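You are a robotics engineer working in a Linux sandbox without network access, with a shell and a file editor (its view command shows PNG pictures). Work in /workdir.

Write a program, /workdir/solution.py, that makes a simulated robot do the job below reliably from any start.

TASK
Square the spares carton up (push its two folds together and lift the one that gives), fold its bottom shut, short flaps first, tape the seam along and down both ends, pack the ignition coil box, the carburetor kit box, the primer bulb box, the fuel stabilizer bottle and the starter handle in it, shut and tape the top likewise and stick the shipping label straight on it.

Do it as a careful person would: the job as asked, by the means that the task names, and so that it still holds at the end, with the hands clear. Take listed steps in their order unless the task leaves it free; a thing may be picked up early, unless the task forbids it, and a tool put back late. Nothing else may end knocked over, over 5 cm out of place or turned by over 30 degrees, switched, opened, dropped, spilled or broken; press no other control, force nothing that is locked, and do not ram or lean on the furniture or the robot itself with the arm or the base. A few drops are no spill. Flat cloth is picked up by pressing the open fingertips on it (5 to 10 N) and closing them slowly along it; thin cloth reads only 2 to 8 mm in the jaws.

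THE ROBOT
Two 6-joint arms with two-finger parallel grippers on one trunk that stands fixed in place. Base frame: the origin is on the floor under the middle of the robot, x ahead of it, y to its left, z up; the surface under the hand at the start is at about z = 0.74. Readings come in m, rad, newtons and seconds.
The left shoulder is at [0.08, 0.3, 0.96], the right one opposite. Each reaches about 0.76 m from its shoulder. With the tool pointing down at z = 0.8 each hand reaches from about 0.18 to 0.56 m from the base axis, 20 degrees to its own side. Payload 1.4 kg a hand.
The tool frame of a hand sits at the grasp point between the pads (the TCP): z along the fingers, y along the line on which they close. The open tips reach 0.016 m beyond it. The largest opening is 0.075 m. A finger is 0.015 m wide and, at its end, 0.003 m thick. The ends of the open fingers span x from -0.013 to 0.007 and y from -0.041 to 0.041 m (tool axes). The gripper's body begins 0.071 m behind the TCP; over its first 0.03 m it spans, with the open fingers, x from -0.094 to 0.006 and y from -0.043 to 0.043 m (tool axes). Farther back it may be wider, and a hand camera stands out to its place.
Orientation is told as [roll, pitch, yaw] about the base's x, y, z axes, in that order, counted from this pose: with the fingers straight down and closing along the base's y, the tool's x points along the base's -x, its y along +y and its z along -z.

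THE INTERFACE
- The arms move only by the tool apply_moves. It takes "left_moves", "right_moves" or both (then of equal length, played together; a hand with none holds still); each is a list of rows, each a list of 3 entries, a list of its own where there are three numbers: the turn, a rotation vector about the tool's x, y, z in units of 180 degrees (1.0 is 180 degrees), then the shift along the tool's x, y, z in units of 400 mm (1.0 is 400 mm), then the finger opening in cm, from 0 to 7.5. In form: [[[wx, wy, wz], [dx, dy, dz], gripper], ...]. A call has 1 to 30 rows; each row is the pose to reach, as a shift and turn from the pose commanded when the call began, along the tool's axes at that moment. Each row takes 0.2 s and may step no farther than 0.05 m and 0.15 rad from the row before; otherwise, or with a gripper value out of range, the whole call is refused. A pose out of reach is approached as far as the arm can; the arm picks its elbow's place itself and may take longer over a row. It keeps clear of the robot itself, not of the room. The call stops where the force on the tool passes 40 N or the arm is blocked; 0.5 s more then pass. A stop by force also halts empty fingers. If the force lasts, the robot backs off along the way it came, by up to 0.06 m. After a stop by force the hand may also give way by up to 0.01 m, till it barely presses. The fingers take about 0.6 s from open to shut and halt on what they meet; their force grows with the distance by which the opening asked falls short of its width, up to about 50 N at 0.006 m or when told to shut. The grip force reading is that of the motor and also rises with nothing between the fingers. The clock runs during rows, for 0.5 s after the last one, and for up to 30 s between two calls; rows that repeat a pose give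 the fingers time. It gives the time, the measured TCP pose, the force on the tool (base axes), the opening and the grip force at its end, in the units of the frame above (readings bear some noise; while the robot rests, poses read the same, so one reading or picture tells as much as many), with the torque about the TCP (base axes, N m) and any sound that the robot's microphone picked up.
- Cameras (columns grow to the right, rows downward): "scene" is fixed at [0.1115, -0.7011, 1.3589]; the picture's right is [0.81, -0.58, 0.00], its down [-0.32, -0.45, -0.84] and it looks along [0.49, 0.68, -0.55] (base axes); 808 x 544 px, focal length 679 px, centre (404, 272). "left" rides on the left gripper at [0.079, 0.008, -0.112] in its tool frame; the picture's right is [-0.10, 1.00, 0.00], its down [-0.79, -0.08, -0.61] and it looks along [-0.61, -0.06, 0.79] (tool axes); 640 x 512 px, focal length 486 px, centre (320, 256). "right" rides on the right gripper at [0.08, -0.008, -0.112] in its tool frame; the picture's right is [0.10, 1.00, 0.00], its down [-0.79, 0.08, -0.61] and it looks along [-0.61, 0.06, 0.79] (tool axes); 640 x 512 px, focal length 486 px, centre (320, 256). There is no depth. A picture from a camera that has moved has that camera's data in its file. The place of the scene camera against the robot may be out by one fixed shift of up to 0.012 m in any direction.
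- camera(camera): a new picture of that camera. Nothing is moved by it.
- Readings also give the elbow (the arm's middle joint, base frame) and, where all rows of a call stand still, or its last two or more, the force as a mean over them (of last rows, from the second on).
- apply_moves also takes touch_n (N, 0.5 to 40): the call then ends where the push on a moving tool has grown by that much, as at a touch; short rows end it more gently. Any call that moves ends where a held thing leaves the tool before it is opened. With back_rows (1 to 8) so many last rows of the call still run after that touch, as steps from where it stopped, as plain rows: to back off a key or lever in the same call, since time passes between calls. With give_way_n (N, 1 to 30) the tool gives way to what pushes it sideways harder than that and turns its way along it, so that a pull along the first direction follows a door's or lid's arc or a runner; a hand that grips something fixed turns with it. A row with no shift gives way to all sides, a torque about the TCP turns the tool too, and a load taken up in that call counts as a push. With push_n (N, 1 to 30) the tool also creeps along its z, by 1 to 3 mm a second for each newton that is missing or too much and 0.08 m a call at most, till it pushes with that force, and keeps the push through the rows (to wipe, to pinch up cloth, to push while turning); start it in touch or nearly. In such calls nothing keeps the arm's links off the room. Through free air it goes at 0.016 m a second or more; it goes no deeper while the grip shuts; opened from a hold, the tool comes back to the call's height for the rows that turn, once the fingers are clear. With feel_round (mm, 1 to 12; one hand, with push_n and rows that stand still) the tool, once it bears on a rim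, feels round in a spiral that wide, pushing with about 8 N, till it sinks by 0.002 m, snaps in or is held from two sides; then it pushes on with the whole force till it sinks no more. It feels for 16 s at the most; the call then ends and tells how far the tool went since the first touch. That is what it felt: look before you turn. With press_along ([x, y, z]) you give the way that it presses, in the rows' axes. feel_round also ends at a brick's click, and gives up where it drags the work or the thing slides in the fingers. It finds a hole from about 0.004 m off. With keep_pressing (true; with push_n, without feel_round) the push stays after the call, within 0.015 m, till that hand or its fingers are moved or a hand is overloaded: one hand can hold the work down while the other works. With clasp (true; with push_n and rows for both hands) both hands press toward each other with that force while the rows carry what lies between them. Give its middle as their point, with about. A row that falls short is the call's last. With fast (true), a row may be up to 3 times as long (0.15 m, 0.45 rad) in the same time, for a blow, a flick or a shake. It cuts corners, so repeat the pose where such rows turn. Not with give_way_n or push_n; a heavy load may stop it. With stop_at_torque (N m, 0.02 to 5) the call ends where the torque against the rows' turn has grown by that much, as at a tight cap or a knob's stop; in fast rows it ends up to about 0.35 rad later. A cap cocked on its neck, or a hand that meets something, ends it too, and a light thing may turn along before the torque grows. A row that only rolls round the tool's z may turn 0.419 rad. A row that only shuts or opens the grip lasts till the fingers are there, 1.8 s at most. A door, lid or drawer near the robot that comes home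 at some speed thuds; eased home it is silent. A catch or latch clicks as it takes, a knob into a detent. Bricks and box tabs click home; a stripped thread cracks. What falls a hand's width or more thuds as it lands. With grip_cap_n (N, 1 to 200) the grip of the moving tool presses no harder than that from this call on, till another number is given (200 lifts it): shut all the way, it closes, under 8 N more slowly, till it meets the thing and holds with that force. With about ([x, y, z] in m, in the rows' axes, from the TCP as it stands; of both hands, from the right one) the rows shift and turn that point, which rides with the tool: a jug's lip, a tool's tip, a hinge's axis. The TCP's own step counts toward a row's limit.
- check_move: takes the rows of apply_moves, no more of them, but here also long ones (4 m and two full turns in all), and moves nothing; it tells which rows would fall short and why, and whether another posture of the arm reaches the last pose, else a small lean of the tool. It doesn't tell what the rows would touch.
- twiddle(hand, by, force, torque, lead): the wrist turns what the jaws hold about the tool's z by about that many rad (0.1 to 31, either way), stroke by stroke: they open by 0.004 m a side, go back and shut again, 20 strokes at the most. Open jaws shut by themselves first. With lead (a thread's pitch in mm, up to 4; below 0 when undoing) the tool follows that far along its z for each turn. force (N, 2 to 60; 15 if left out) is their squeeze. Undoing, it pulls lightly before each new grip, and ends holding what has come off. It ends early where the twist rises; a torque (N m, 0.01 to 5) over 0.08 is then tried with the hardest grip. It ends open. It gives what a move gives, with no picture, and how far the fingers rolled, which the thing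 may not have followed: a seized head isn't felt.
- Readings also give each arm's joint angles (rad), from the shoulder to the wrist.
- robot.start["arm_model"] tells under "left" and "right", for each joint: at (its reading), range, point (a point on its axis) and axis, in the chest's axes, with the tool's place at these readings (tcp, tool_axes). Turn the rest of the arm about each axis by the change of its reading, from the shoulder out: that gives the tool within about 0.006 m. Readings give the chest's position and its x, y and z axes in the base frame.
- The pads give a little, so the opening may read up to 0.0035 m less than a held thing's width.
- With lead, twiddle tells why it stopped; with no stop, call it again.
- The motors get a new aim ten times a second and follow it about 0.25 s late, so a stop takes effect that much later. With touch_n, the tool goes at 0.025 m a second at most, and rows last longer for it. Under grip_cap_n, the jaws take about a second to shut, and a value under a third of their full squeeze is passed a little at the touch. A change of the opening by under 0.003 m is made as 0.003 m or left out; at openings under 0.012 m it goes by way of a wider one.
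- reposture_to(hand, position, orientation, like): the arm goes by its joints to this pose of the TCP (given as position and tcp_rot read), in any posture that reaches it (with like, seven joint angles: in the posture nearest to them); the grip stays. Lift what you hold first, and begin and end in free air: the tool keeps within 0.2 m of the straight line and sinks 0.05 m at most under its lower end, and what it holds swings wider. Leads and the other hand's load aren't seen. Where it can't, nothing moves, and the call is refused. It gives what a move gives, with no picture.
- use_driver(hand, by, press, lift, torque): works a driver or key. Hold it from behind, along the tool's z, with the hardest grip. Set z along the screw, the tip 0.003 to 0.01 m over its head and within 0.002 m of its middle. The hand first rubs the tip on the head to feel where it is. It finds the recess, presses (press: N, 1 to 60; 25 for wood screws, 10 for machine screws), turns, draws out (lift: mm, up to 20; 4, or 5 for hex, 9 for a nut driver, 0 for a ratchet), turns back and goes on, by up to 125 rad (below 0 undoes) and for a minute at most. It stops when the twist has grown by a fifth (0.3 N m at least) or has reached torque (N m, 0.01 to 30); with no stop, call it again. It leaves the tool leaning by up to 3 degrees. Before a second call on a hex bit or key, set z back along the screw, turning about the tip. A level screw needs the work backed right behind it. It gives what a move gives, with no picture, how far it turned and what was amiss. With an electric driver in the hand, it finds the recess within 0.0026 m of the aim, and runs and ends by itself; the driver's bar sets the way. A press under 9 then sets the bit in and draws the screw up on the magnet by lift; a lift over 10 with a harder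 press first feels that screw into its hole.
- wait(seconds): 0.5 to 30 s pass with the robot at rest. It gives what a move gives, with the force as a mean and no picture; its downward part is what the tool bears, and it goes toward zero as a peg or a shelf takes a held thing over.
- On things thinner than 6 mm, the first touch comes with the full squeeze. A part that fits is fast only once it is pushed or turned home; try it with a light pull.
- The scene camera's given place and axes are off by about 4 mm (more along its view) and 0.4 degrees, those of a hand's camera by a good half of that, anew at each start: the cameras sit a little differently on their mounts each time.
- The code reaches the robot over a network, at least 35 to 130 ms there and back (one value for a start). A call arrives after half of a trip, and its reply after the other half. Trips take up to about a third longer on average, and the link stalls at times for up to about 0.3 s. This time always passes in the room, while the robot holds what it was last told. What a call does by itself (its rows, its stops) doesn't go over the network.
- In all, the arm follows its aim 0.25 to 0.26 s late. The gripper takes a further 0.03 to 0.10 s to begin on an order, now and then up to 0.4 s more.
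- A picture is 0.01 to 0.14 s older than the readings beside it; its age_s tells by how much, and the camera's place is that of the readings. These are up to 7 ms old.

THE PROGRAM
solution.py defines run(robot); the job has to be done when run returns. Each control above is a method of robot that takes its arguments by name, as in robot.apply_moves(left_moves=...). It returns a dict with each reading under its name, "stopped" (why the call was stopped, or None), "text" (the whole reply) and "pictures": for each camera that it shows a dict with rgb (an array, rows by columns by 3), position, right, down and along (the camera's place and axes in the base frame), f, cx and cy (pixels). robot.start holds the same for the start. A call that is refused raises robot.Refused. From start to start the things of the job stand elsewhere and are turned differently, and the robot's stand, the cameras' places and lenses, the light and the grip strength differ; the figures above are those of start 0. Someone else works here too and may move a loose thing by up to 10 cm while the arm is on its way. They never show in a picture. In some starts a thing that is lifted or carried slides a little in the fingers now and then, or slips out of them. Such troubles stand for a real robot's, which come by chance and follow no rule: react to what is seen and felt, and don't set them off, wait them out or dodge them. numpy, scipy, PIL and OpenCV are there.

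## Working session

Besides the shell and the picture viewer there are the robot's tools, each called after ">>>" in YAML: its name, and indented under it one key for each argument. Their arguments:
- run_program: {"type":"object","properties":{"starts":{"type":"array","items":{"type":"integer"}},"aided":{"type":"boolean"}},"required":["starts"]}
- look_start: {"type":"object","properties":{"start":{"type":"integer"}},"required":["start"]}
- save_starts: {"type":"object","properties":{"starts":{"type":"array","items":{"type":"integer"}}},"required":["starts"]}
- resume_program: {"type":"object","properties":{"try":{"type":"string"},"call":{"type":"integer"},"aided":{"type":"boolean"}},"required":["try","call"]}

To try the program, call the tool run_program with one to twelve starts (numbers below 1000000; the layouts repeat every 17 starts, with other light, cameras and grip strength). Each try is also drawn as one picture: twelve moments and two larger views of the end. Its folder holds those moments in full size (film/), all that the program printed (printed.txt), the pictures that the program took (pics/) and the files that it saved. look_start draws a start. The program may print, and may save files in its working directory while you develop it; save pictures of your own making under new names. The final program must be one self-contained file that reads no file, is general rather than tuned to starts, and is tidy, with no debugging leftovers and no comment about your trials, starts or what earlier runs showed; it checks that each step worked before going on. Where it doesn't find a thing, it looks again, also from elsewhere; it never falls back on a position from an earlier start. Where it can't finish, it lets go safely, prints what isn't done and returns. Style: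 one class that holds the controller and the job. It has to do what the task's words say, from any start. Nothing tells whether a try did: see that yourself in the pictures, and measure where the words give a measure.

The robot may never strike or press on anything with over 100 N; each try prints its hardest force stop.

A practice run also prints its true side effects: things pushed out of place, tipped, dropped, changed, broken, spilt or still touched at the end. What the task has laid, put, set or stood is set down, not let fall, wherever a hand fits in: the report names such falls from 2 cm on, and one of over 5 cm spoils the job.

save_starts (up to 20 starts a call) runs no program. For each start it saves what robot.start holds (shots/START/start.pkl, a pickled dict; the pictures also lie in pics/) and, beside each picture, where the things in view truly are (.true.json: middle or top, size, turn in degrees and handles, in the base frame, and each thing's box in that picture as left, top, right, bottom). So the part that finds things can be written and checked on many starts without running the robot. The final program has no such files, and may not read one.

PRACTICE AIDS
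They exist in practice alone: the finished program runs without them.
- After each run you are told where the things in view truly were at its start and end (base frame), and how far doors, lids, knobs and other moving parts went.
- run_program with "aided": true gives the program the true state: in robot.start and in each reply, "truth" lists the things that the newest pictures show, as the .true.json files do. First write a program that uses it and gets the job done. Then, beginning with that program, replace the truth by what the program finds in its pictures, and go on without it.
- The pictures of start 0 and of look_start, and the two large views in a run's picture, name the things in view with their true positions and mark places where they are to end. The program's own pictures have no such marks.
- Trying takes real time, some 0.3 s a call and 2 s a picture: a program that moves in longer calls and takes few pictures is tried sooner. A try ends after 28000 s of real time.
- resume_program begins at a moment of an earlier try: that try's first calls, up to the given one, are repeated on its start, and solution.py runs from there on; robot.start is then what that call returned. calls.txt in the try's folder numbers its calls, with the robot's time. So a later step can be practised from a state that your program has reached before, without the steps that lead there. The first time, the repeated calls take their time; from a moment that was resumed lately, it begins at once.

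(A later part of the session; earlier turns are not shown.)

```bash
cd /workdir && cat src/i_pack.py src/j_run.py; ls runs/103_start117; head -c 9000 runs/103_start117/printed.txt | grep -v "^   " | head -80
```

```text
    # ------------------------------------------------------------ packing

    def plan_stowing(self, name):
        axes, slot = about(UP, heading(seam(self.carton, 90)[1])), SPARES[name].slot
        goal = make_thing(self.carton.origin - (HEIGHT / 2 - 1.5 * CARD) * UP + axes @ slot, axes)
        return self.plan_move(name, goal, HEIGHT + 0.03 - slot[2], np.sign(slot[1]) * vec(0, 5, 10, 14, 17))

    def packed(self, name):
        return box_distance(self.things[name].origin, [(self.carton.origin, self.carton.axes, vec(LENGTH, WIDTH, 1) / 2)])[0] < 0

    def pack(self, name):
        for tries in range(5):
            if self.packed(name):
                return
            self.stand(TOP, self.across)
            plan = self.things[name].axes[2, 2] > 0.5 and self.doubts[name] < 2 and self.plan_stowing(name)
            if plan and (plan.worth > 0.3 or tries):
                self.transfer(name, plan)
                self.trace("packed", plan.hand)  #D
                self.see_carton()
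            else:
                self.bring(name, self.work_zone()[:1] + disc(self.across.origin, 0.15, 1))
        raise RuntimeError(f"the {name} can't be put into the carton")

    # ------------------------------------------------------------ the label

    @staticmethod
    def label_spot(carton, pinch):
        """Where the label is to lie: lengthwise on one of the flaps, with its y away from the end that is pinched."""
        top, along = seam(carton, 70)
        return make_thing(top + pinch.flap * LABEL_ASIDE * np.cross(along, UP), about(UP, heading(along) - 90))

    def label_pose(self, carton, pinch, angle, rise=0.0, back=0.0):
        """The tool pose in which the label's free end lies on its spot and the label rises from there at this angle."""
        span = 0.99 * (LABEL[1] - pinch.depth)
        place = vec(pinch.aside, LABEL[1] / 2 - span * cos(angle), span * sin(angle) + rise) - back * level(heading(pinch.axes[:, 2]))
        return gripping(self.label_spot(carton, pinch), (place - pinch.axes @ TIP, pinch.axes))

    def plan_label(self, name, bearing):
        """How the right hand pinches the label, by its end or else by a corner, so that it can also lay it on the carton
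        when that has this bearing. The fingers meet the label tilted; it then lies in their plane, which slopes as it is laid."""
        thing, feeder, carton = self.things[name], self.things["label feeder"], standing(self.carton, origin=self.across.origin)
        carton = shifted(carton, (0, 0, wrap(bearing - heading(carton.axes[:, 0]), 180)))
        depth, least = (0.022, 14) if name == "label" else (0.014, 28)
        skew, tilt, flip, slope = np.array(list(product((0, 45, -45, 60, -60, 75, -75), range(least, 50, 7), (0, 180), (12, 20, 28, 35)))).T
        G, flat = (about(UP, skew) @ about(X, -90 - angle) @ about(UP, flip) for angle in (tilt, 0))
        peel = np.where(skew[:, None] == 0, PEEL, CORNER_PEEL)
        pinches = [SimpleNamespace(aside=0.026 * np.sign(a), depth=depth, flap=1 if a > 0 else -1, slope=b, axes=about(X, -b) @ R, peel=c)
                   for a, b, c, R in zip(skew, slope, peel, flat)]
        g, back = LABEL_END + np.outer([pinch.aside for pinch in pinches], X) + depth * Y - G @ TIP, -flat[:, :, 2]
        boxes = self.obstacles("carton", "label feeder", "label", *SPARES) + moved(SHAPES["label feeder"][:1], feeder.origin, feeder.axes)
        stages = [(thing.origin + (g + shift) @ thing.axes.T, thing.axes @ G, boxes + panels(carton)) for shift in (ZERO, 0.04 * back, peel)]
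        stages += [(*map(np.array, zip(*[self.label_pose(shifted(carton, (0, 0, twist)), pinch, *stage) for pinch in pinches])),
                    boxes, panels(carton)) for stage, twist in product(LAYING, (-4, 4))]
        k, worth = self.best("right", stages, (tilt - least + abs(slope - 28)) / 25 + abs(skew) / 40 + (80 - bearing) / 100, 0)
        print("   label plan", bearing, k is not None and (skew[k], tilt[k], flip[k], slope[k]), round(worth, 2))  #D
        return SimpleNamespace(worth=worth, place=carton, way=k is not None and (g[k], G[k], back[k], pinches[k]))

    def see_label(self):
        """Looks whether the label juts from the feeder or has dropped against its front, and tells which of the two to go by."""
        feeder, pictures = self.things["label feeder"], [self.photo("scene")]
        edge = vec(*feeder.origin[:2], TABLE) + feeder.axes @ FEEDER_EDGE
        for facing in (-feeder.axes[:, 1], UP):
            pictures += self.view("right", edge, 0.3, facing=facing)
        guesses = [feeder]
        for lean in range(45, 86, 5):
            axes = feeder.axes @ about(X, lean) @ about(UP, 180)
            foot = edge + axes[:, 1] * FEEDER_EDGE[2] / sin(lean)
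            guesses.append(make_thing(foot - axes @ (LABEL_END + LABEL[1] * Y), axes))
        self.things.pop("label", None)
        label, share = max((self.match("label", guess, pictures, spread=(0.015, 0.015, 8, 0.008)) for guess in guesses),
                           key=lambda found: found[1])
        print("   label lies", label.origin + label.axes @ LABEL_BOX[0], label.axes[:, 2], round(share, 2), label.seen)  #D
        if share < 0.5:
            raise RuntimeError("the label is neither on the feeder nor against it")
        if label.axes[2, 2] > 0.9:
            return "label feeder"
        self.things["label"] = label
        return "label"

    def take_label(self, name, place, axes, back, pinch):
        """Pinches the label, coming along its plane, and draws it off the feeder."""
        self.nudge("right", grip=0, hold=6, grip_cap_n=200)
        self.empty_grip = self.reading["right_grasp_force"]
        self.approach("right", name, (place + (pinch.depth + 0.021) * back, axes), 3.0)
        thing = self.things[name]
        self.move({"right": [gripping(thing, (place + (pinch.depth + 0.011) * back, axes))]}, speed=0.04)
        self.settle("right")
        self.move({"right": [gripping(thing, (place, axes))]}, speed=0.04)
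        self.trace("at label", "right")  #D
        self.nudge("right", grip=0, hold=5, strict=False, grip_cap_n=200)
        print("   label grip", self.reading["right_width"], self.reading["right_grasp_force"], self.empty_grip)  #D
        self.trace("pinched", "right")  #D
        self.hold("right", "label")
        self.pinch = pinch
        self.things.pop("label", None)
        self.nudge("right", thing.axes @ pinch.peel, speed=0.05, strict=False)
        self.trace("peeled", "right")  #D
        hanging = np.array(list(product((-0.025 - pinch.aside, 0.025 - pinch.aside), (0.04, 0.07, 0.1), [0]))) @ about(X, pinch.slope + DROOP)
        self.hand["right"].held = np.c_[hanging @ pinch.axes + TIP, np.full(6, 0.015)]

    def see_pinch(self):
        """Looks from the left hand how far the label has turned between the fingers, so that it is laid straight all the same."""
        pinch, (p, R), sloped = self.pinch, self.pose("right"), about(X, -self.pinch.slope)

        def sheet(change):
            axes = R @ pinch.axes.T @ sloped @ about(UP, change[2]) @ about(X, -DROOP - change[3])
            return p + R @ TIP + axes @ vec(change[0] - pinch.aside, change[1] + LABEL[1] / 2 - pinch.depth, 0), axes, LABEL_BOX[2]

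        middle, axes, _ = sheet(np.zeros(4))
        pictures = self.view("left", middle, 0.28, facing=axes[:, 2], held=False)
        change, share, seen = max((fit(lambda trial: [([sheet(trial)], "white")], vec(0, 0, twist, 0), vec(0.006, 0.006, 20, 5), pictures,
                                       FAR, FURNITURE) for twist in (0, 18, -18)), key=lambda found: found[1])
        t = self.seen.get("shipping label"); print("   pinch seen", f"#{self.n}", change, round(share, 2), seen, round(heading(sheet(change)[1][:, 0]), 1), t and (t["yaw"], t["tilt"], (t["centre"] - sheet(change)[0]).round(3)))  #D
        for part in (1, 0.75, 0.5, 0.25) if share > 0.5 and seen > 30 and abs(change[2]) > 3 else ():
            turned = altered(pinch, axes=sloped @ about(UP, -part * change[2]) @ sloped.T @ pinch.axes)
            if all(self.solve("right", *self.label_pose(self.carton, turned, *stage))[1][0] > 0.02 for stage in LAYING):
                self.pinch = turned
                return

    def lay_label(self):
        """Lands the label's free end, lowers it taut, and lets go while the left hand holds it down."""
        def pose(*stage):
            return self.label_pose(self.carton, self.pinch, *stage)

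        spot, boxes, steep = self.label_spot(self.carton, self.pinch), self.obstacles("carton"), self.pinch.slope + DROOP
        (across, along, _), spots = spot.axes.T, touching(spot.origin, UP, self.turns)
        self.travel("right", *pose(steep, 0.03))
        self.see_pinch()
        low = arm_balls(self.arm["right"], self.solve("right", *pose(5))[0], hand_balls(-1, 0))
        k, _ = self.best("left", [(spots + x * along + z * UP, self.turns, boxes, panels(self.carton), other)
                                  for x, z, other in ((0.035, 0, low), (0.035, 0.03, low), (-0.05, 0, None))],
                         1 + self.turns[:, :, 2] @ unit(UP + 0.5 * along))
        if k is None:
            raise RuntimeError("the left hand can't press the label on")
        self.move({"right": [pose(steep, 0.03)]}, speed=0.06)
        self.check_carton()
        self.settle("right")
        self.trace("over spot", "right", "left")  #D
        self.move({"right": [pose(angle) for angle in np.linspace(steep, 5, 6)]}, speed=0.04)
        self.hold("right")
        self.travel("left", spots[k] + 0.035 * along + 0.03 * UP, self.turns[k], 0)
        self.move({"left": [(spots[k] + 0.035 * along,), (None, None, None, -6 * UP)]}, speed=0.05)
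        self.nudge("right", grip=1.0, hold=2)
        self.move({"right": [pose(5, 0, 0.04), pose(5, 0.04, 0.04)]}, speed=0.04)
        self.park("right")
        way = [(None, None, None, ZERO), (self.aim("left")[0] + 0.008 * UP,)]
        for i, x in enumerate(np.linspace(0.047, -0.047, 6)):
            for y in (0.025, 0, -0.025)[::1 - 2 * (i % 2)]:
                p = spots[k] + x * along + y * across
                way += [(p + gap * UP, None, None, -push * UP) for gap, push in (
                    (0.008, 0), (0, 2.4), (0, 4.8), (0, 4.8), (0, 2.4), (0.008, 0))]
        self.move({"left": way}, speed=0.14)
        self.nudge("left", 0.04 * UP)
        self.trace("labelled", "left")  #D

    def label(self):
        if not self.hand["right"].load:
            name = self.see_label() if self.failures else "label feeder"
            plan = self.good_enough((self.plan_label(name, bearing) for bearing in range(80, 19, -10)), 0.7)
            if not plan.way:
                raise RuntimeError("the label is out of reach")
            self.stand(TOP, plan.place)
            self.park("left")
            self.take_label(name, *plan.way)
        self.lay_label()

    def check_label(self):
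        """Looks whether the label lies straight on the top."""
        self.see_carton()
        guess = self.label_spot(self.carton, self.pinch)
        pictures = [picture for h in HANDS for picture in self.view(h, guess.origin, 0.3, facing=UP)]
        change, share, seen = fit(lambda trial: [(moved([(ZERO, *LABEL_BOX[1:])], **vars(shifted(guess, trial))), "white")],
                                  ZERO, POSE_SPREAD, pictures, FAR, FURNITURE)
        print("   label seen", change, round(share, 2), seen, self.T.get("shipping label", {}).get("yaw"))  #D
        if share < 0.5 or abs(change[2]) > 8:
            raise RuntimeError("the label doesn't lie straight on the carton")

    # ------------------------------------------------------------ the whole job

    def open_top(self):
        self.stand(TOP, self.across)
        self.splay(TOP, SHORT, -80)

    def let_go(self):
        """Takes the hands off what they touch, and sets down what they hold where it came from."""
        self.move({h: [(*self.pose(h), None, ZERO)] for h in HANDS}, speed=0.05, strict=False)
        for h in HANDS:
            self.back_off(h)
        for h, hand in self.hand.items():
            if hand.load in WARES:
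                self.put(h, self.homes[hand.load])

    def recover(self):
        """Lets go, and looks at the carton and for what has fallen. What fell over the carton and isn't beside it lies in it."""
        self.let_go()
        if self.across:
            self.see_carton()
        if self.astray:
            name, h = self.astray
            try:
                self.see(name, h)
            except RuntimeError:
                if name in SPARES and not self.packed(name):
                    raise
            if name in SPARES:
                self.homes.pop(name, None)
            self.astray = None

    def attempt(self, step, *args):
        """Does a step; after a failure it lets go, looks and tries again. Tells whether the step was done."""
        for self.failures in range(7):
            try:
                if self.failures:
                    self.recover()
                step(*args)
                return True
            except Exception as trouble:
                print("Trouble:", trouble)
                self.note()  #D
        return False

    def begin(self):
        self.survey()
        self.choose_places()

    def steps(self):
        def shut(end, name):
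            return [(f"folding the {name}'s short flaps", self.shut_short, end),
                    (f"folding the {name}'s long flaps", self.shut_long, end), (f"taping the {name}", self.tape, end)]

        return [("finding the things", self.begin), ("squaring the carton up", self.square_up), *shut(BOTTOM, "bottom"),
                ("standing the carton upright", self.open_top), *[(f"packing the {name}", self.pack, name) for name in SPARES],
                *shut(TOP, "top"), ("labelling the carton", self.label), ("checking the label", self.check_label),
                ("putting the tape gun back", self.return_gun)]

    def work(self, steps):
        while steps and self.attempt(*steps[0][1:]):
            self.mark(steps[0][0])  #D
            steps = steps[1:]
        if steps:
            self.attempt(self.let_go)
            print("Not done:", ", ".join(step[0] for step in steps))
        for h in HANDS:
            self.attempt(self.park, h)
calls.txt
film
film.png
log.txt
pics
pics.pkl
printed.txt
s01_handover_scene.jpg
s02_alone_scene.jpg
s03_over_scene.jpg
s04_bent_scene.jpg
s05_bent_scene.jpg
s06_bent_scene.jpg
s07_held_scene.jpg
s08_touch_scene.jpg
s09_half_scene.jpg
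s10_trouble_scene.jpg
s11_held_scene.jpg
s12_touch_scene.jpg
s13_half_scene.jpg
s14_bent_scene.jpg
s15_trouble_scene.jpg
s16_trouble_scene.jpg
s17_trouble_scene.jpg
s18_trouble_scene.jpg
s19_trouble_scene.jpg
s20_trouble_scene.jpg
s21_trouble_scene.jpg
s22_end_scene.jpg
solution.py
states.pkl
```

```bash
cd /workdir && grep -n "" runs/103_start117/log.txt | grep -E "Trouble|==|plan|press|astray|places|grip|mark|done|see " | cut -c1-210 | head -150; wc -l runs/103_start117/log.txt
```

```text
22:   places [0.39  0.    0.863] [ 0.42  -0.02   0.863] 143.99999999999997
24:   drag plan carton [0.066  0.1262 9.9072] [ 0.132   0.2524 19.8144] 2.86
25:   press carton {'left': array([-0.2, -0.4, -0.9]), 'right': array([-0.3, -0.1, -1. ])} 0.4
26:   astray ['carburetor kit box', 'fuel stabilizer bottle', 'ignition coil box', 'primer bulb box', 'starter handle']
27:   move plan fuel st left 0.0 0.0 0.0 -0.009999999999999998 0.0 0.0 1.3
28:   move plan fuel st right 0.0 0.0 -10.0 -0.009999999999999998 0.0 0.0 1.27
29:   move plan fuel st right 0.0 180.0 -10.0 -0.009999999999999998 0.0 0.0 1.27
31:   grip fuel st 0.0439 9.0
36:   astray ['carburetor kit box', 'ignition coil box', 'primer bulb box', 'starter handle']
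37:   move plan starter left 180.0 0.0 -5.0 0.013 0.0 0.0 1.28
38:   move plan starter right 0.0 0.0 0.0 0.013 0.0 0.0 1.3
39:   move plan starter right 180.0 0.0 0.0 0.013 0.0 0.0 1.3
41:   grip starter 0.025 10.4
46:   astray ['carburetor kit box', 'ignition coil box', 'primer bulb box']
47:   move plan primer  left 0.0 0.0 20.0 0.0 0.0 0.0 1.23
48:   move plan primer  right 180.0 0.0 -30.0 0.0 0.0 0.0 1.2
49:   move plan primer  right 180.0 0.0 -30.0 0.008 0.0 0.0 0.61
51:   grip primer  0.0391 12.0
56:   astray ['carburetor kit box', 'ignition coil box']
57:   move plan ignitio right 0.0 0.0 0.0 0.0 0.0 0.0 1.3
58:   move plan ignitio right 0.0 180.0 0.0 0.0 0.0 0.0 1.3
60:   grip ignitio 0.0515 11.9
65:   astray ['carburetor kit box']
66:   move plan carbure right 0.0 0.0 -40.0 0.0 0.0 0.0 1.17
67:   move plan carbure right 0.0 180.0 -40.0 0.0 0.0 0.0 1.17
69:   grip carbure 0.047 11.7
74:   astray []
75:   press carton {'left': array([-0.1, -0.2, -1. ]), 'right': array([ 0.1, -0. , -1. ])} 1.27
81:   drag plan carton [0. 0. 0.] [0. 0. 0.] -0.24
82:   astray []
87:   drag plan carton [0.0111 0.0345 2.1063] [0.0222 0.0691 4.2126] 0.86
88:   press carton {'right': array([ 0.1, -0. , -1. ]), 'left': array([ 0.1, -0. , -1. ])} 1.3
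89:   astray []
90:   press carton {'right': array([ 0.1, -0. , -1. ]), 'left': array([ 0.1, -0. , -1. ])} 1.3
96:   drag plan carton [0. 0. 0.] [0. 0. 0.] -1.07
97:   astray []
106:== handover #301 at [0.417 0.044 0.82 ] x -108.4 z [ 0.95 -0.32  0.03] skew 101 bot [1 0 0 0] top [? 0 ? 0]
109:== alone #305 at [0.418 0.046 0.818] x -108.6 z [ 0.95 -0.32  0.02] skew 103 bot [? 0 0 0] top [? 0 0 0]
112:== over #307 at [0.429 0.081 0.816] x -103.0 z [ 0.97 -0.22 -0.  ] skew 135 bot [? 0 0 0] top [? ? 0 0]
119:   plans [0.88, 0.81]
132:== bent #339 at [0.387 0.007 0.864] x -92.2 z [-0.  0. -1.] skew 91 bot [1 82 0 87] top [? 0 ? 0]
136:   plans [0.41, 0.42]
153:== bent #359 at [0.387 0.007 0.864] x -92.2 z [-0.  0. -1.] skew 90 bot [1 146 ? 157] top [? 0 ? 0]
160:   plans [0.72, 0.82]
177:== bent #394 at [ 0.416 -0.017  0.864] x -34.7 z [ 0.  0. -1.] skew 90 bot [86 90 90 95] top [? ? 2 ?]
183:   grip tape gu 0.0218 50.1
184:== held #416 at [ 0.417 -0.015  0.864] x -35.6 z [-0.  0. -1.] skew 89 bot [90 93 90 95] top [0 ? ? 0]
188:== touch #423 at [ 0.417 -0.016  0.864] x -35.5 z [ 0.  0. -1.] skew 89 bot [90 93 90 95] top [0 ? ? 0]
198:== half #432 at [ 0.417 -0.016  0.864] x -35.5 z [ 0.  0. -1.] skew 89 bot [90 93 90 95] top [0 ? ? 0]
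201:Trouble: the tape didn't stick
203:== trouble #433 at [ 0.417 -0.016  0.864] x -35.5 z [ 0.  0. -1.] skew 89 bot [90 93 90 95] top [0 ? ? 0]
208:   grip tape gu 0.022 49.9
209:== held #466 at [ 0.418 -0.017  0.864] x -35.7 z [ 0.  0. -1.] skew 89 bot [90 92 90 95] top [? ? ? 0]
214:== touch #474 at [ 0.418 -0.018  0.864] x -35.4 z [ 0.  0. -1.] skew 89 bot [90 92 90 95] top [? ? ? 0]
228:== half #483 at [ 0.418 -0.018  0.864] x -35.4 z [ 0.  0. -1.] skew 89 bot [90 92 90 95] top [? ? ? 0]
260:   plans [0.51, 0.68]
277:== bent #580 at [0.385 0.011 0.79 ] x -93.1 z [-0. -0.  1.] skew 89 bot [? 91 ? 92] top [0 -80 0 -81]
282:   move plan carbure right 0.0 0.0 -15.0 0.0 0.0 0.0 1.25
283:   move plan carbure right 0.0 180.0 -15.0 0.0 0.0 0.0 1.25
285:   grip carbure 0.047 13.1
290:   move plan carbure right 0.0 0.0 -15.0 0.0 0.0 0.0 1.25
291:   move plan carbure right 0.0 180.0 -15.0 0.0 0.0 0.0 1.25
293:   grip carbure 0.047 11.1
298:   move plan carbure right 0.0 0.0 -15.0 0.0 0.0 0.0 1.25
299:   move plan carbure right 0.0 180.0 -15.0 0.0 0.0 0.0 1.25
301:   grip carbure 0.047 11.6
306:   move plan carbure right 0.0 0.0 -15.0 0.0 0.0 0.0 1.25
307:   move plan carbure right 0.0 180.0 -15.0 0.0 0.0 0.0 1.25
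309:   grip carbure 0.047 11.6
314:   move plan carbure right 0.0 0.0 -15.0 0.0 0.0 0.0 1.25
315:   move plan carbure right 0.0 180.0 -15.0 0.0 0.0 0.0 1.25
317:   grip carbure 0.047 12.5
322:Trouble: the carburetor kit box can't be put into the carton
324:== trouble #718 unseen
327:   move plan carbure right 0.0 0.0 -20.0 0.0 0.0 0.0 1.21
328:   move plan carbure right 0.0 180.0 -15.0 0.0 0.0 0.0 1.23
330:   grip carbure 0.047 12.1
335:   move plan carbure right 0.0 0.0 -15.0 0.0 0.0 0.0 1.16
336:   move plan carbure right 0.0 180.0 -15.0 0.0 0.0 0.0 1.2
338:   grip carbure 0.0472 12.2
343:   move plan carbure right 0.0 0.0 -20.0 0.0 0.0 0.0 1.22
344:   move plan carbure right 0.0 180.0 -20.0 0.0 0.0 0.0 1.14
346:   grip carbure 0.0472 11.0
351:   move plan carbure right 0.0 0.0 -15.0 0.0 0.0 0.0 1.21
352:   move plan carbure right 0.0 180.0 -15.0 0.0 0.0 0.0 1.14
354:   grip carbure 0.047 11.8
359:   move plan carbure right 0.0 0.0 -20.0 0.0 0.0 0.0 1.18
360:   move plan carbure right 0.0 180.0 -20.0 0.0 0.0 0.0 1.23
362:   grip carbure 0.047 11.9
367:Trouble: the carburetor kit box can't be put into the carton
369:== trouble #854 unseen
372:   move plan carbure right 0.0 0.0 -20.0 0.0 0.0 0.0 1.23
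373:   move plan carbure right 0.0 180.0 -20.0 0.0 0.0 0.0 1.06
375:   grip carbure 0.047 11.8
380:   move plan carbure right 0.0 0.0 -10.0 0.012000000000000004 0.0 0.0 1.13
381:   move plan carbure right 0.0 180.0 -15.0 0.0 0.0 0.0 1.21
383:   grip carbure 0.047 11.7
388:   move plan carbure right 0.0 0.0 -30.0 0.0 0.0 0.0 1.17
389:   move plan carbure right 0.0 180.0 -15.0 0.012000000000000004 0.0 0.0 1.15
391:   grip carbure 0.047 12.3
396:   move plan carbure right 0.0 0.0 -15.0 0.0 0.0 0.0 1.17
397:   move plan carbure right 0.0 180.0 -20.0 0.0 0.0 0.0 1.15
399:   grip carbure 0.047 11.5
404:   move plan carbure right 0.0 0.0 -15.0 0.0 0.0 0.0 1.25
405:   move plan carbure right 0.0 180.0 -15.0 0.0 0.0 0.0 1.21
407:   grip carbure 0.047 11.9
412:Trouble: the carburetor kit box can't be put into the carton
414:== trouble #994 unseen
417:   move plan carbure right 0.0 0.0 -20.0 0.012000000000000004 0.0 0.0 1.13
418:   move plan carbure right 0.0 180.0 -15.0 0.012000000000000004 0.0 0.0 1.07
420:   grip carbure 0.0472 12.3
425:   move plan carbure right 0.0 0.0 -20.0 0.0 0.0 0.0 1.17
426:   move plan carbure right 0.0 180.0 -20.0 -0.024 0.0 0.0 1.03
428:   grip carbure 0.047 11.8
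433:   move plan carbure right 0.0 0.0 -10.0 0.012000000000000004 0.0 0.0 1.17
434:   move plan carbure right 0.0 180.0 -10.0 0.024 0.0 0.0 1.05
436:   grip carbure 0.0472 11.5
441:   move plan carbure right 0.0 0.0 -15.0 0.0 0.0 0.0 1.24
442:   move plan carbure right 0.0 180.0 -20.0 0.0 0.0 0.0 1.21
444:   grip carbure 0.0472 11.3
449:   move plan carbure right 0.0 0.0 -20.0 0.012000000000000004 0.0 0.0 0.99
450:   move plan carbure right 0.0 180.0 -15.0 0.0 0.0 0.0 1.13
452:   grip carbure 0.0472 12.1
457:Trouble: the carburetor kit box can't be put into the carton
459:== trouble #1134 unseen
462:   move plan carbure right 0.0 0.0 -15.0 0.0 0.0 0.0 1.1
463:   move plan carbure right 0.0 180.0 -15.0 -0.012 0.0 0.0 1.13
465:   grip carbure 0.0472 11.4
470:   move plan carbure right 0.0 0.0 -20.0 0.0 0.0 0.0 1.17
471:   move plan carbure right 0.0 180.0 -20.0 0.012000000000000004 0.0 0.0 1.09
473:   grip carbure 0.047 11.9
478:   move plan carbure right 0.0 0.0 -15.0 0.0 0.0 0.0 1.24
479:   move plan carbure right 0.0 180.0 -15.0 0.012000000000000004 0.0 0.0 1.14
481:   grip carbure 0.0472 11.7
486:   move plan carbure right 0.0 0.0 -15.0 0.0 0.0 0.0 1.23
487:   move plan carbure right 0.0 180.0 -15.0 0.012000000000000004 0.0 0.0 1.11
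489:   grip carbure 0.0472 12.0
494:   move plan carbure right 0.0 0.0 -15.0 -0.012 0.0 0.0 1.12
495:   move plan carbure right 0.0 180.0 -15.0 0.0 0.0 0.0 1.14
497:   grip carbure 0.047 12.4
502:Trouble: the carburetor kit box can't be put into the carton
504:== trouble #1278 unseen
507:   move plan carbure right 0.0 0.0 -20.0 0.0 0.0 0.0 1.1
508:   move plan carbure right 0.0 180.0 -10.0 0.024 0.0 0.0 1.07
510:   grip carbure 0.0473 11.5
515:   move plan carbure right 0.0 0.0 -20.0 -0.012 0.0 0.0 1.07
516:   move plan carbure right 0.0 180.0 -15.0 -0.012 0.0 0.0 1.02
518:   grip carbure 0.047 11.8
523:   move plan carbure right 0.0 0.0 -20.0 0.0 0.0 0.0 1.15
524:   move plan carbure right 0.0 180.0 -10.0 0.012000000000000004 0.0 0.0 1.17
596 runs/103_start117/log.txt
```

View /workdir/runs/103_start117/film.png

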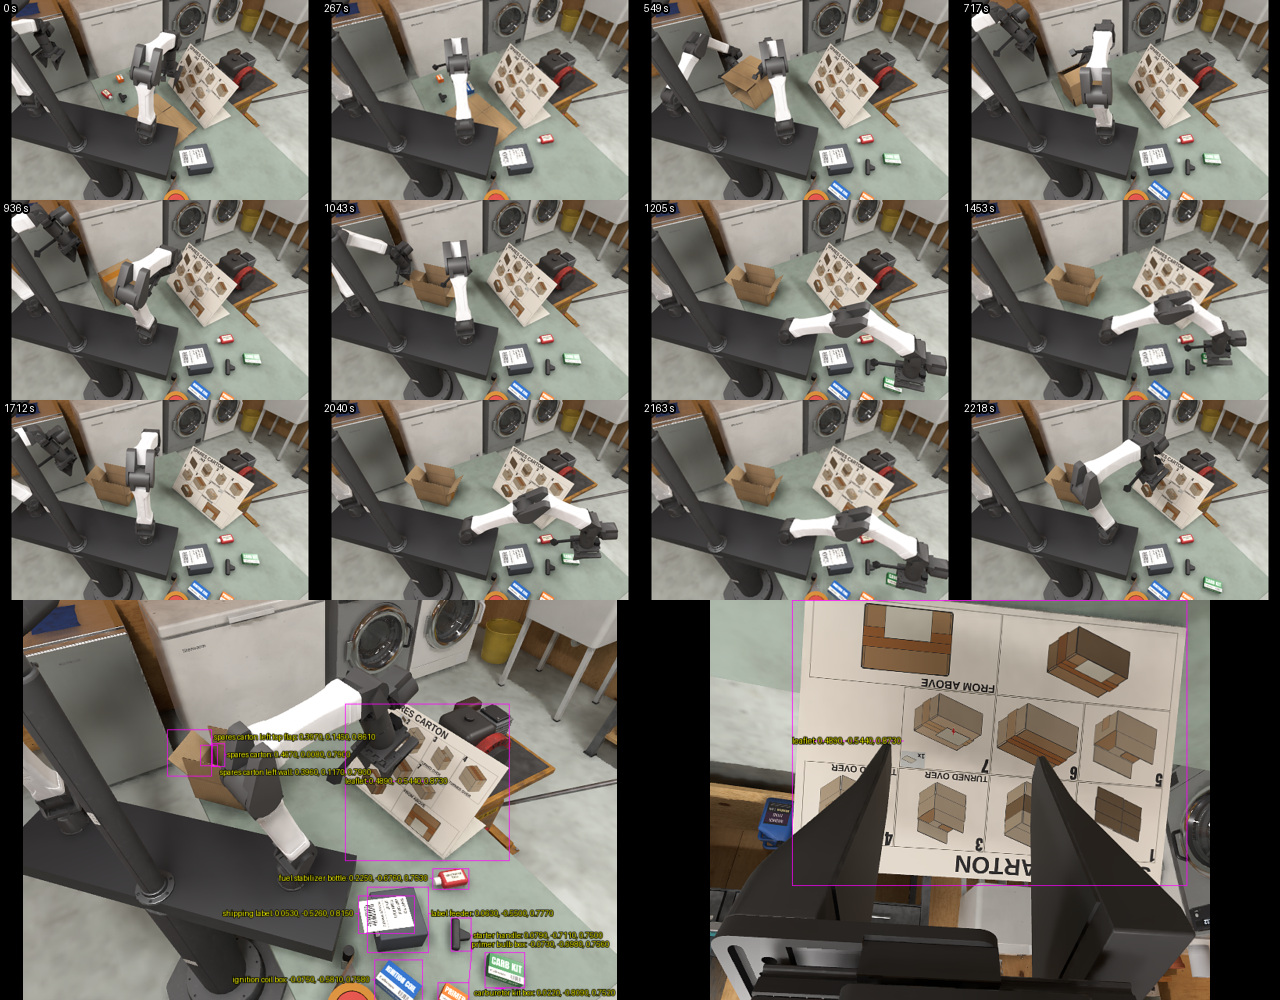

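```bash
cd /workdir && cat p5.py; cat src/z_dev.py; sed -n 255,290p runs/103_start117/log.txt | cut -c1-220
```

```text
"""offline harness on pics.pkl / states.pkl"""
import glob,sys,time,os,pickle
os.chdir('/workdir')
from dat import sheet
exec(''.join(open(f).read() for f in sorted(glob.glob('/workdir/src/[a-z]_*.py'))))
class Rob:
    rows=0; Refused=Exception
def records(run):
    f=open(f'/workdir/runs/{run}/pics.pkl','rb'); yield pickle.load(f)
    try:
        while True: yield pickle.load(f)
    except EOFError: pass
def setup(run,call=10**6,lo=0,hi=None,rgb=False):
    it=records(run); r=Rob(); r.start=next(it); os.makedirs('tmp/p',exist_ok=True); os.chdir('tmp/p'); P=Dev(r,state=(run,call)); os.chdir('/workdir'); pics=[]
    P.save=lambda:0
    for d in it:
        if not lo<=d['n']<=(hi or call): continue
        p=SimpleNamespace(**d); im=cv2.imdecode(p.png,1)
        hid=shadow(p,p.cover); hid[410:]|=p.source in HANDS; p.image=develop(im,hid); pics.append(p)
        if rgb: p.rgb=im
        del p.png
    P.place_cameras(pics)
    if run<'072' and pics: P.learn_tints(pics)
    else:
        for p in pics: balance(p,P.tints[p.source])
    return P,pics
def draw(P,p,name,thing,size=None,mag=1):
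    im=cv2.resize(p.rgb,None,fx=mag,fy=mag,interpolation=cv2.INTER_CUBIC); U=[]
    for b,c in parts_of(name,thing):
        w,pl,px,nm=outline(p,b,P.obstacles(name,'unknown'))
        if not len(w): continue
        sc=p.focal/max(norm(b[0][0]-p.eye),.15); off,vis=find_edges(p,c,px,nm,max(3,round(.006*sc))); U+=list(px[vis])
        for u,o,v in zip(px,off,vis):
            if v: cv2.circle(im,tuple((u*mag*16-8).astype(int)),24,(0,255,0) if abs(o)<max(2,.003*sc) else (255,0,255),-1,cv2.LINE_AA,4)
    if len(U)<8: return None
    if size is None: return im
    c=(np.min(U,0)+np.max(U,0))/2*mag; s=int(max(np.ptp(U,axis=0).max()*1.3,size)*mag)
    return cv2.getRectSubPix(im,(int(s*1.25),s),tuple(c))


from scipy.optimize import least_squares
import pickle, os, time as _time, traceback
np.set_printoptions(precision=4, suppress=True, linewidth=220)
_LOG = open("log.txt", "w") if os.getcwd() != "/workdir" else __import__("sys").stdout
_print = print
def print(*a): _LOG.write(" ".join(str(x) for x in a) + "\n"); _LOG.flush()
WN = ["front", "right", "back", "left"]
class Spy:
    def __init__(s, robot, dev): s.robot, s.dev, s.start, s.Refused = robot, dev, robot.start, robot.Refused
    def __getattr__(s, name):
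        def call(**kw):
            r = getattr(s.robot, name)(**kw); s.dev.n += 1; s.dev.upd(r)
            x = [l for l in r.get("text", "").split("\n") if l and not l.startswith(("t:", "left_", "right_", "chest", "right joints", "left joints", "stops so far"))]
            if r.get("stopped") or "out of reach" in r.get("text", ""): print("  STOP", s.dev.n, x)
            elif name != "camera" and x: print("  TEXT", s.dev.n, x)
            return r
        return call
def true_pose(t, n): return vec(*t["centre"][:2], t["yaw"] - 90 * (n == "starter handle"))
class Dev(Packer):
    def __init__(s, robot, state=None):
        s.n = 0; s.k = 0; s.T = {}; s.seen = {}; s.upd(robot.start); s._fake = getattr(robot, "rows", None) == 0
        start = robot.start
        if state:
            first = pickle.load(open(f"/workdir/runs/{state[0]}/pics.pkl", "rb"))
            robot.start = start = dict(first, **{k: v for k, v in start.items() if k != "pictures"})
        else: pickle.dump(start, open("pics.pkl", "wb"))
        super().__init__(Spy(robot, s))
        if state:
            pickle.dump(first, open("pics.pkl", "wb"))
            f = open(f"/workdir/runs/{state[0]}/states.pkl", "rb"); got = None
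            try:
                while True:
                    n, b = pickle.load(f)
                    if n <= state[1]: got = b
            except EOFError: pass
            s.__dict__.update(pickle.loads(got)); s.n = state[1]
            for c in [s.carton, s.across, s.slanted, *s.maybe]:
                if c and not hasattr(c, "taped"): c.taped = ()
            for h in HANDS:
                if not hasattr(s.hand[h], "grasp"): s.hold(h)
    def upd(s, r):
        if r.get("truth"): s.seen = {t["name"].replace("red ", ""): t for t in r["truth"]}; s.T.update(s.seen)
    def keep(s, picture, shot, cover):
        if s._fake: return
        rec = dict(n=s.n, t=s.reading["t"], png=cv2.imencode(".png", shot["rgb"], [16, 1])[1], cover=np.float32(cover), truth=s.seen,
                   **{k: v for k, v in vars(picture).items() if k != "image"})
        picture.n = s.n
        with open("pics.pkl", "ab") as f: pickle.dump(rec, f)
    def off(s, name, thing):
        if name == "carton":
            c = s.true_carton(s.T)
            if c is None: return "?"
            R = thing.axes @ c.axes.T
            return "%.0f %.0f %.0f mm %.1f deg sk %.0f/%.0f" % (*(1e3 * (thing.origin - c.origin)), np.degrees(rotvec_of(R))[2], thing.skew, c.skew)
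        if name not in s.T: return "at %.3f %.3f %.0f" % (*thing.origin[:2], heading(thing.axes[:, 0]))
        t = true_pose(s.T[name], name)
        return "%.0f %.0f mm %.1f deg" % (*(1e3 * (thing.origin[:2] - t[:2])), wrap(heading(thing.axes[:, 0]) - t[2], 180 if "box" in name else 360))
    def judge(s, name, found):
        print("   find", name[:7], f"#{s.n}", " | ".join(s.off(name, t) + " %.2f %d" % (sh, t.seen) for t, sh in sorted(found, key=lambda x: -x[1])[:2]))
    def mark(s, name):
        print("MARK", name, "call", s.n, "t", s.reading["t"], "cpu %.0f" % _time.process_time()); s.save()
    def save(s):
        b = pickle.dumps({k: v for k, v in s.__dict__.items() if k not in ("robot", "reading", "turns") and not k.startswith("_") and not callable(v)})
        with open("states.pkl", "ab") as f: pickle.dump((s.n, b), f)
    def play(s, rows, *a, **kw):
        s.save()
        try: return super().play(rows, *a, **kw)
        finally: s.save()
    def true_carton(s, T=None):
        T = s.seen if T is None else T
        c = altered(s.carton) if s.carton else make_carton(ZERO, np.eye(3), 2.); c.flaps = c.flaps.copy(); names = {"spares carton": 0}
        for i, w in enumerate(WN):
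            if i: names[f"spares carton {w} wall"] = i
            for e, en in enumerate(("bottom", "top")):
                n = f"spares carton {w} {en} flap"; names[n] = 4 + 4 * e + i
                if n in T: c.flaps[e, i] = T[n]["now"]
            if i and f"spares carton {w} wall" in T: a = T[f"spares carton {w} wall"]["now"]; c.skew = 180 - a if i == 2 else a
        c0 = altered(c, origin=ZERO, axes=np.eye(3)); P = panels(c0); A, B = [], []
        for n, k in names.items():
            if n in T:
                A.append(P[k][0]); B.append(T[n]["centre"])
                if k >= 4: A.append(flap_frame(c0, k // 4 - 1, k % 4, 0)[0]); B.append(T[n]["pivot"])
        if len(A) < 4: return None
        A, B = np.array(A), np.array(B); R = Rotation.align_vectors(B - B.mean(0), A - A.mean(0))[0].as_matrix()
        c.axes, c.origin = R, B.mean(0) - R @ A.mean(0); c.known = [k for n, k in names.items() if n in T]
        return c
    def show(s, c):
        if c is None: return "unseen"
        z = c.axes[:, 2]; f = lambda e: " ".join("%d" % c.flaps[e, i] if 4 + 4 * e + i in getattr(c, "known", range(12)) else "?" for i in range(4))
        return f"at {c.origin.round(3)} x {heading(c.axes[:, 0]):.1f} z {z.round(2)} skew {c.skew:.0f} bot [{f(0)}] top [{f(1)}]"
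    def rep(s, *hands):
        for h in hands or HANDS:
            (p, R), (a, Ra) = s.pose(h), s.aim(h)
            print(f"  #{s.n} t={s.reading['t']} {h[0]} pt", s.point(h).round(3), "e", (1e3 * (s.point(h) - a - Ra @ s.hand[h].contact)).round(1), "deg", np.degrees(rotvec_of(R @ Ra.T)).round(1), "F", s.reading[h + "_ft_force"], "w", s.reading[h + "_width"], s.reading[h + "_grasp_force"])
    def snap(s, name, *cams):
        s.k += 1; T = {}
        for c in cams or ("scene",):
            p = s.robot.camera(camera=c)["pictures"][c]; T.update(s.seen)
            cv2.imwrite(f"s{s.k:02d}_{name}_{c}.jpg", np.ascontiguousarray(p["rgb"][:, :, ::-1]), [1, 90])
        c = s.true_carton(T); print("==", name, f"#{s.n}", s.show(c)); return c
    def true_things(s):
        s.things = {n: make_thing(vec(*t["centre"][:2], TABLE if n not in SPARES else t["foot_top_z"][0]), about(UP, true_pose(t, n)[2])) for n, t in s.T.items() if n in SHAPES}
    def trace(s, name, *cams):
        s.snap(name, "scene", *cams); s.rep()
    def sweep(s,works,goal):
        ok=super().sweep(works,goal)
        if s._fake:
            s.move({w.hand:[w.at(goal)] for w in works})
            for w in works: w.angle=goal
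        return ok or s._fake
    def note(s):
        print("    at", " < ".join(f"{f.name}:{f.lineno}" for f in traceback.extract_tb(__import__("sys").exc_info()[2])[::-1][:5]), f"#{s.n}"); s.snap("trouble")
   carry [0.39 0.  ] -90 [-1. -0. -0.] 1.13
   find carton #551 -0 -6 -0 mm 0.0 deg sk 89/89 0.97 231 | -44 -4 -28 mm -0.5 deg sk 90/89 0.83 202
   carry [0.39 0.  ] -90 [-0.  0.  1.] 0.85
   find carton #564 0 -5 -0 mm -0.6 deg sk 89/89 0.84 265 | -28 -5 29 mm -0.2 deg sk 90/89 0.70 276
   find leaflet #564 2 -17 mm -1.1 deg 0.48 90 | -0 -18 mm -1.1 deg 0.47 89
   plans [0.51, 0.68]
   sweep left 3 off 0.001 f -0.0 [ 0.   0.  -0.3] slid 0.001
   sweep right 3 off 0.001 f 0.3 [-0.2 -0.3  0.5] slid 0.001
   sweep left -8 off 0.003 f 2.0 [-0.   1.8 -1. ] slid -0.002
   sweep right -13 off 0.003 f 1.8 [ 0.1 -1.8 -0.2] slid 0.000
   sweep left -17 off 0.003 f 3.3 [ 0.1  2.9 -1.9] slid 0.001
   sweep right -21 off 0.005 f 3.6 [ 0.5 -3.1 -2.1] slid 0.001
   sweep left -25 off 0.004 f 4.7 [-0.3  4.1 -2.2] slid -0.001
   sweep right -37 off 0.007 f 4.3 [ 0.7 -3.9 -2.1] slid 0.001
   sweep left -38 off 0.004 f 5.3 [ 0.   4.  -3.5] slid -0.001
   sweep right -56 off 0.007 f 3.7 [ 0.6 -3.2 -2.3] slid 0.001
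   sweep left -53 off 0.004 f 6.4 [-0.2  3.2 -5.6] slid -0.002
   sweep right -77 off 0.008 f 5.7 [ 1.6 -1.2 -5.5] slid 0.000
   sweep left -75 off 0.004 f 6.7 [-0.1  0.9 -6.7] slid -0.002
   sweep right -85 off 0.007 f 5.8 [ 0.7 -1.  -5.7] slid 0.000
   sweep left -82 off 0.002 f 7.0 [-0.1 -0.2 -7.1] slid -0.001
   sweep right -85 off 0.007 f 6.2 [ 0.7 -1.  -6.1] slid 0.000
== bent #580 at [0.385 0.011 0.79 ] x -93.1 z [-0. -0.  1.] skew 89 bot [? 91 ? 92] top [0 -80 0 -81]
  #580 t=1042.5 l pt [0.373 0.165 0.846] e [1.8 3.  1.7] deg [ 0.8 -0.5  0.4] F [1.1, 0.3, 3.4] w 0.0 38.7
  #580 t=1042.5 r pt [ 0.398 -0.16   0.843] e [-7.1  0.5 -1.5] deg [0.2 1.1 0.1] F [-0.4, 0.9, 3.8] w 0.0 38.5
   find carton #587 2 -4 -0 mm -0.3 deg sk 90/89 0.82 316 | 2 -3 -0 mm -0.9 deg sk 90/89 0.71 286
MARK standing the carton upright call 587 t 1054.4 cpu 97
   move plan carbure right 0.0 0.0 -15.0 0.0 0.0 0.0 1.25
   move plan carbure right 0.0 180.0 -15.0 0.0 0.0 0.0 1.25
   approach carbure -0 7 mm 0.0 deg -> -2 1 mm 0.2 deg dz -3 0.86 59 [np.float64(0.35), np.float64(0.86)]
   grip carbure 0.047 13.1
   held carbure #598 [ 0.0054 -0.0015  1.6198] 1.0
   held carbure #600 [ 0.0005 -0.0004  0.4272] 0.93
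  #608 t=1085.5 r pt [ 0.024 -0.803  0.74 ] e [-0.5  1.9 -3.8] deg [ 0.3  0.  -0.1] F [-0.3, 0.2, 0.1] w 0.047 11.9
  #609 t=1086.4 r pt [ 0.025 -0.805  0.74 ] e [ 0.3  1.9 -3.5] deg [ 0.7  0.1 -0. ] F [0.1, 1.4, -0.3] w 0.047 12.1
   move plan carbure right 0.0 0.0 -15.0 0.0 0.0 0.0 1.25
```

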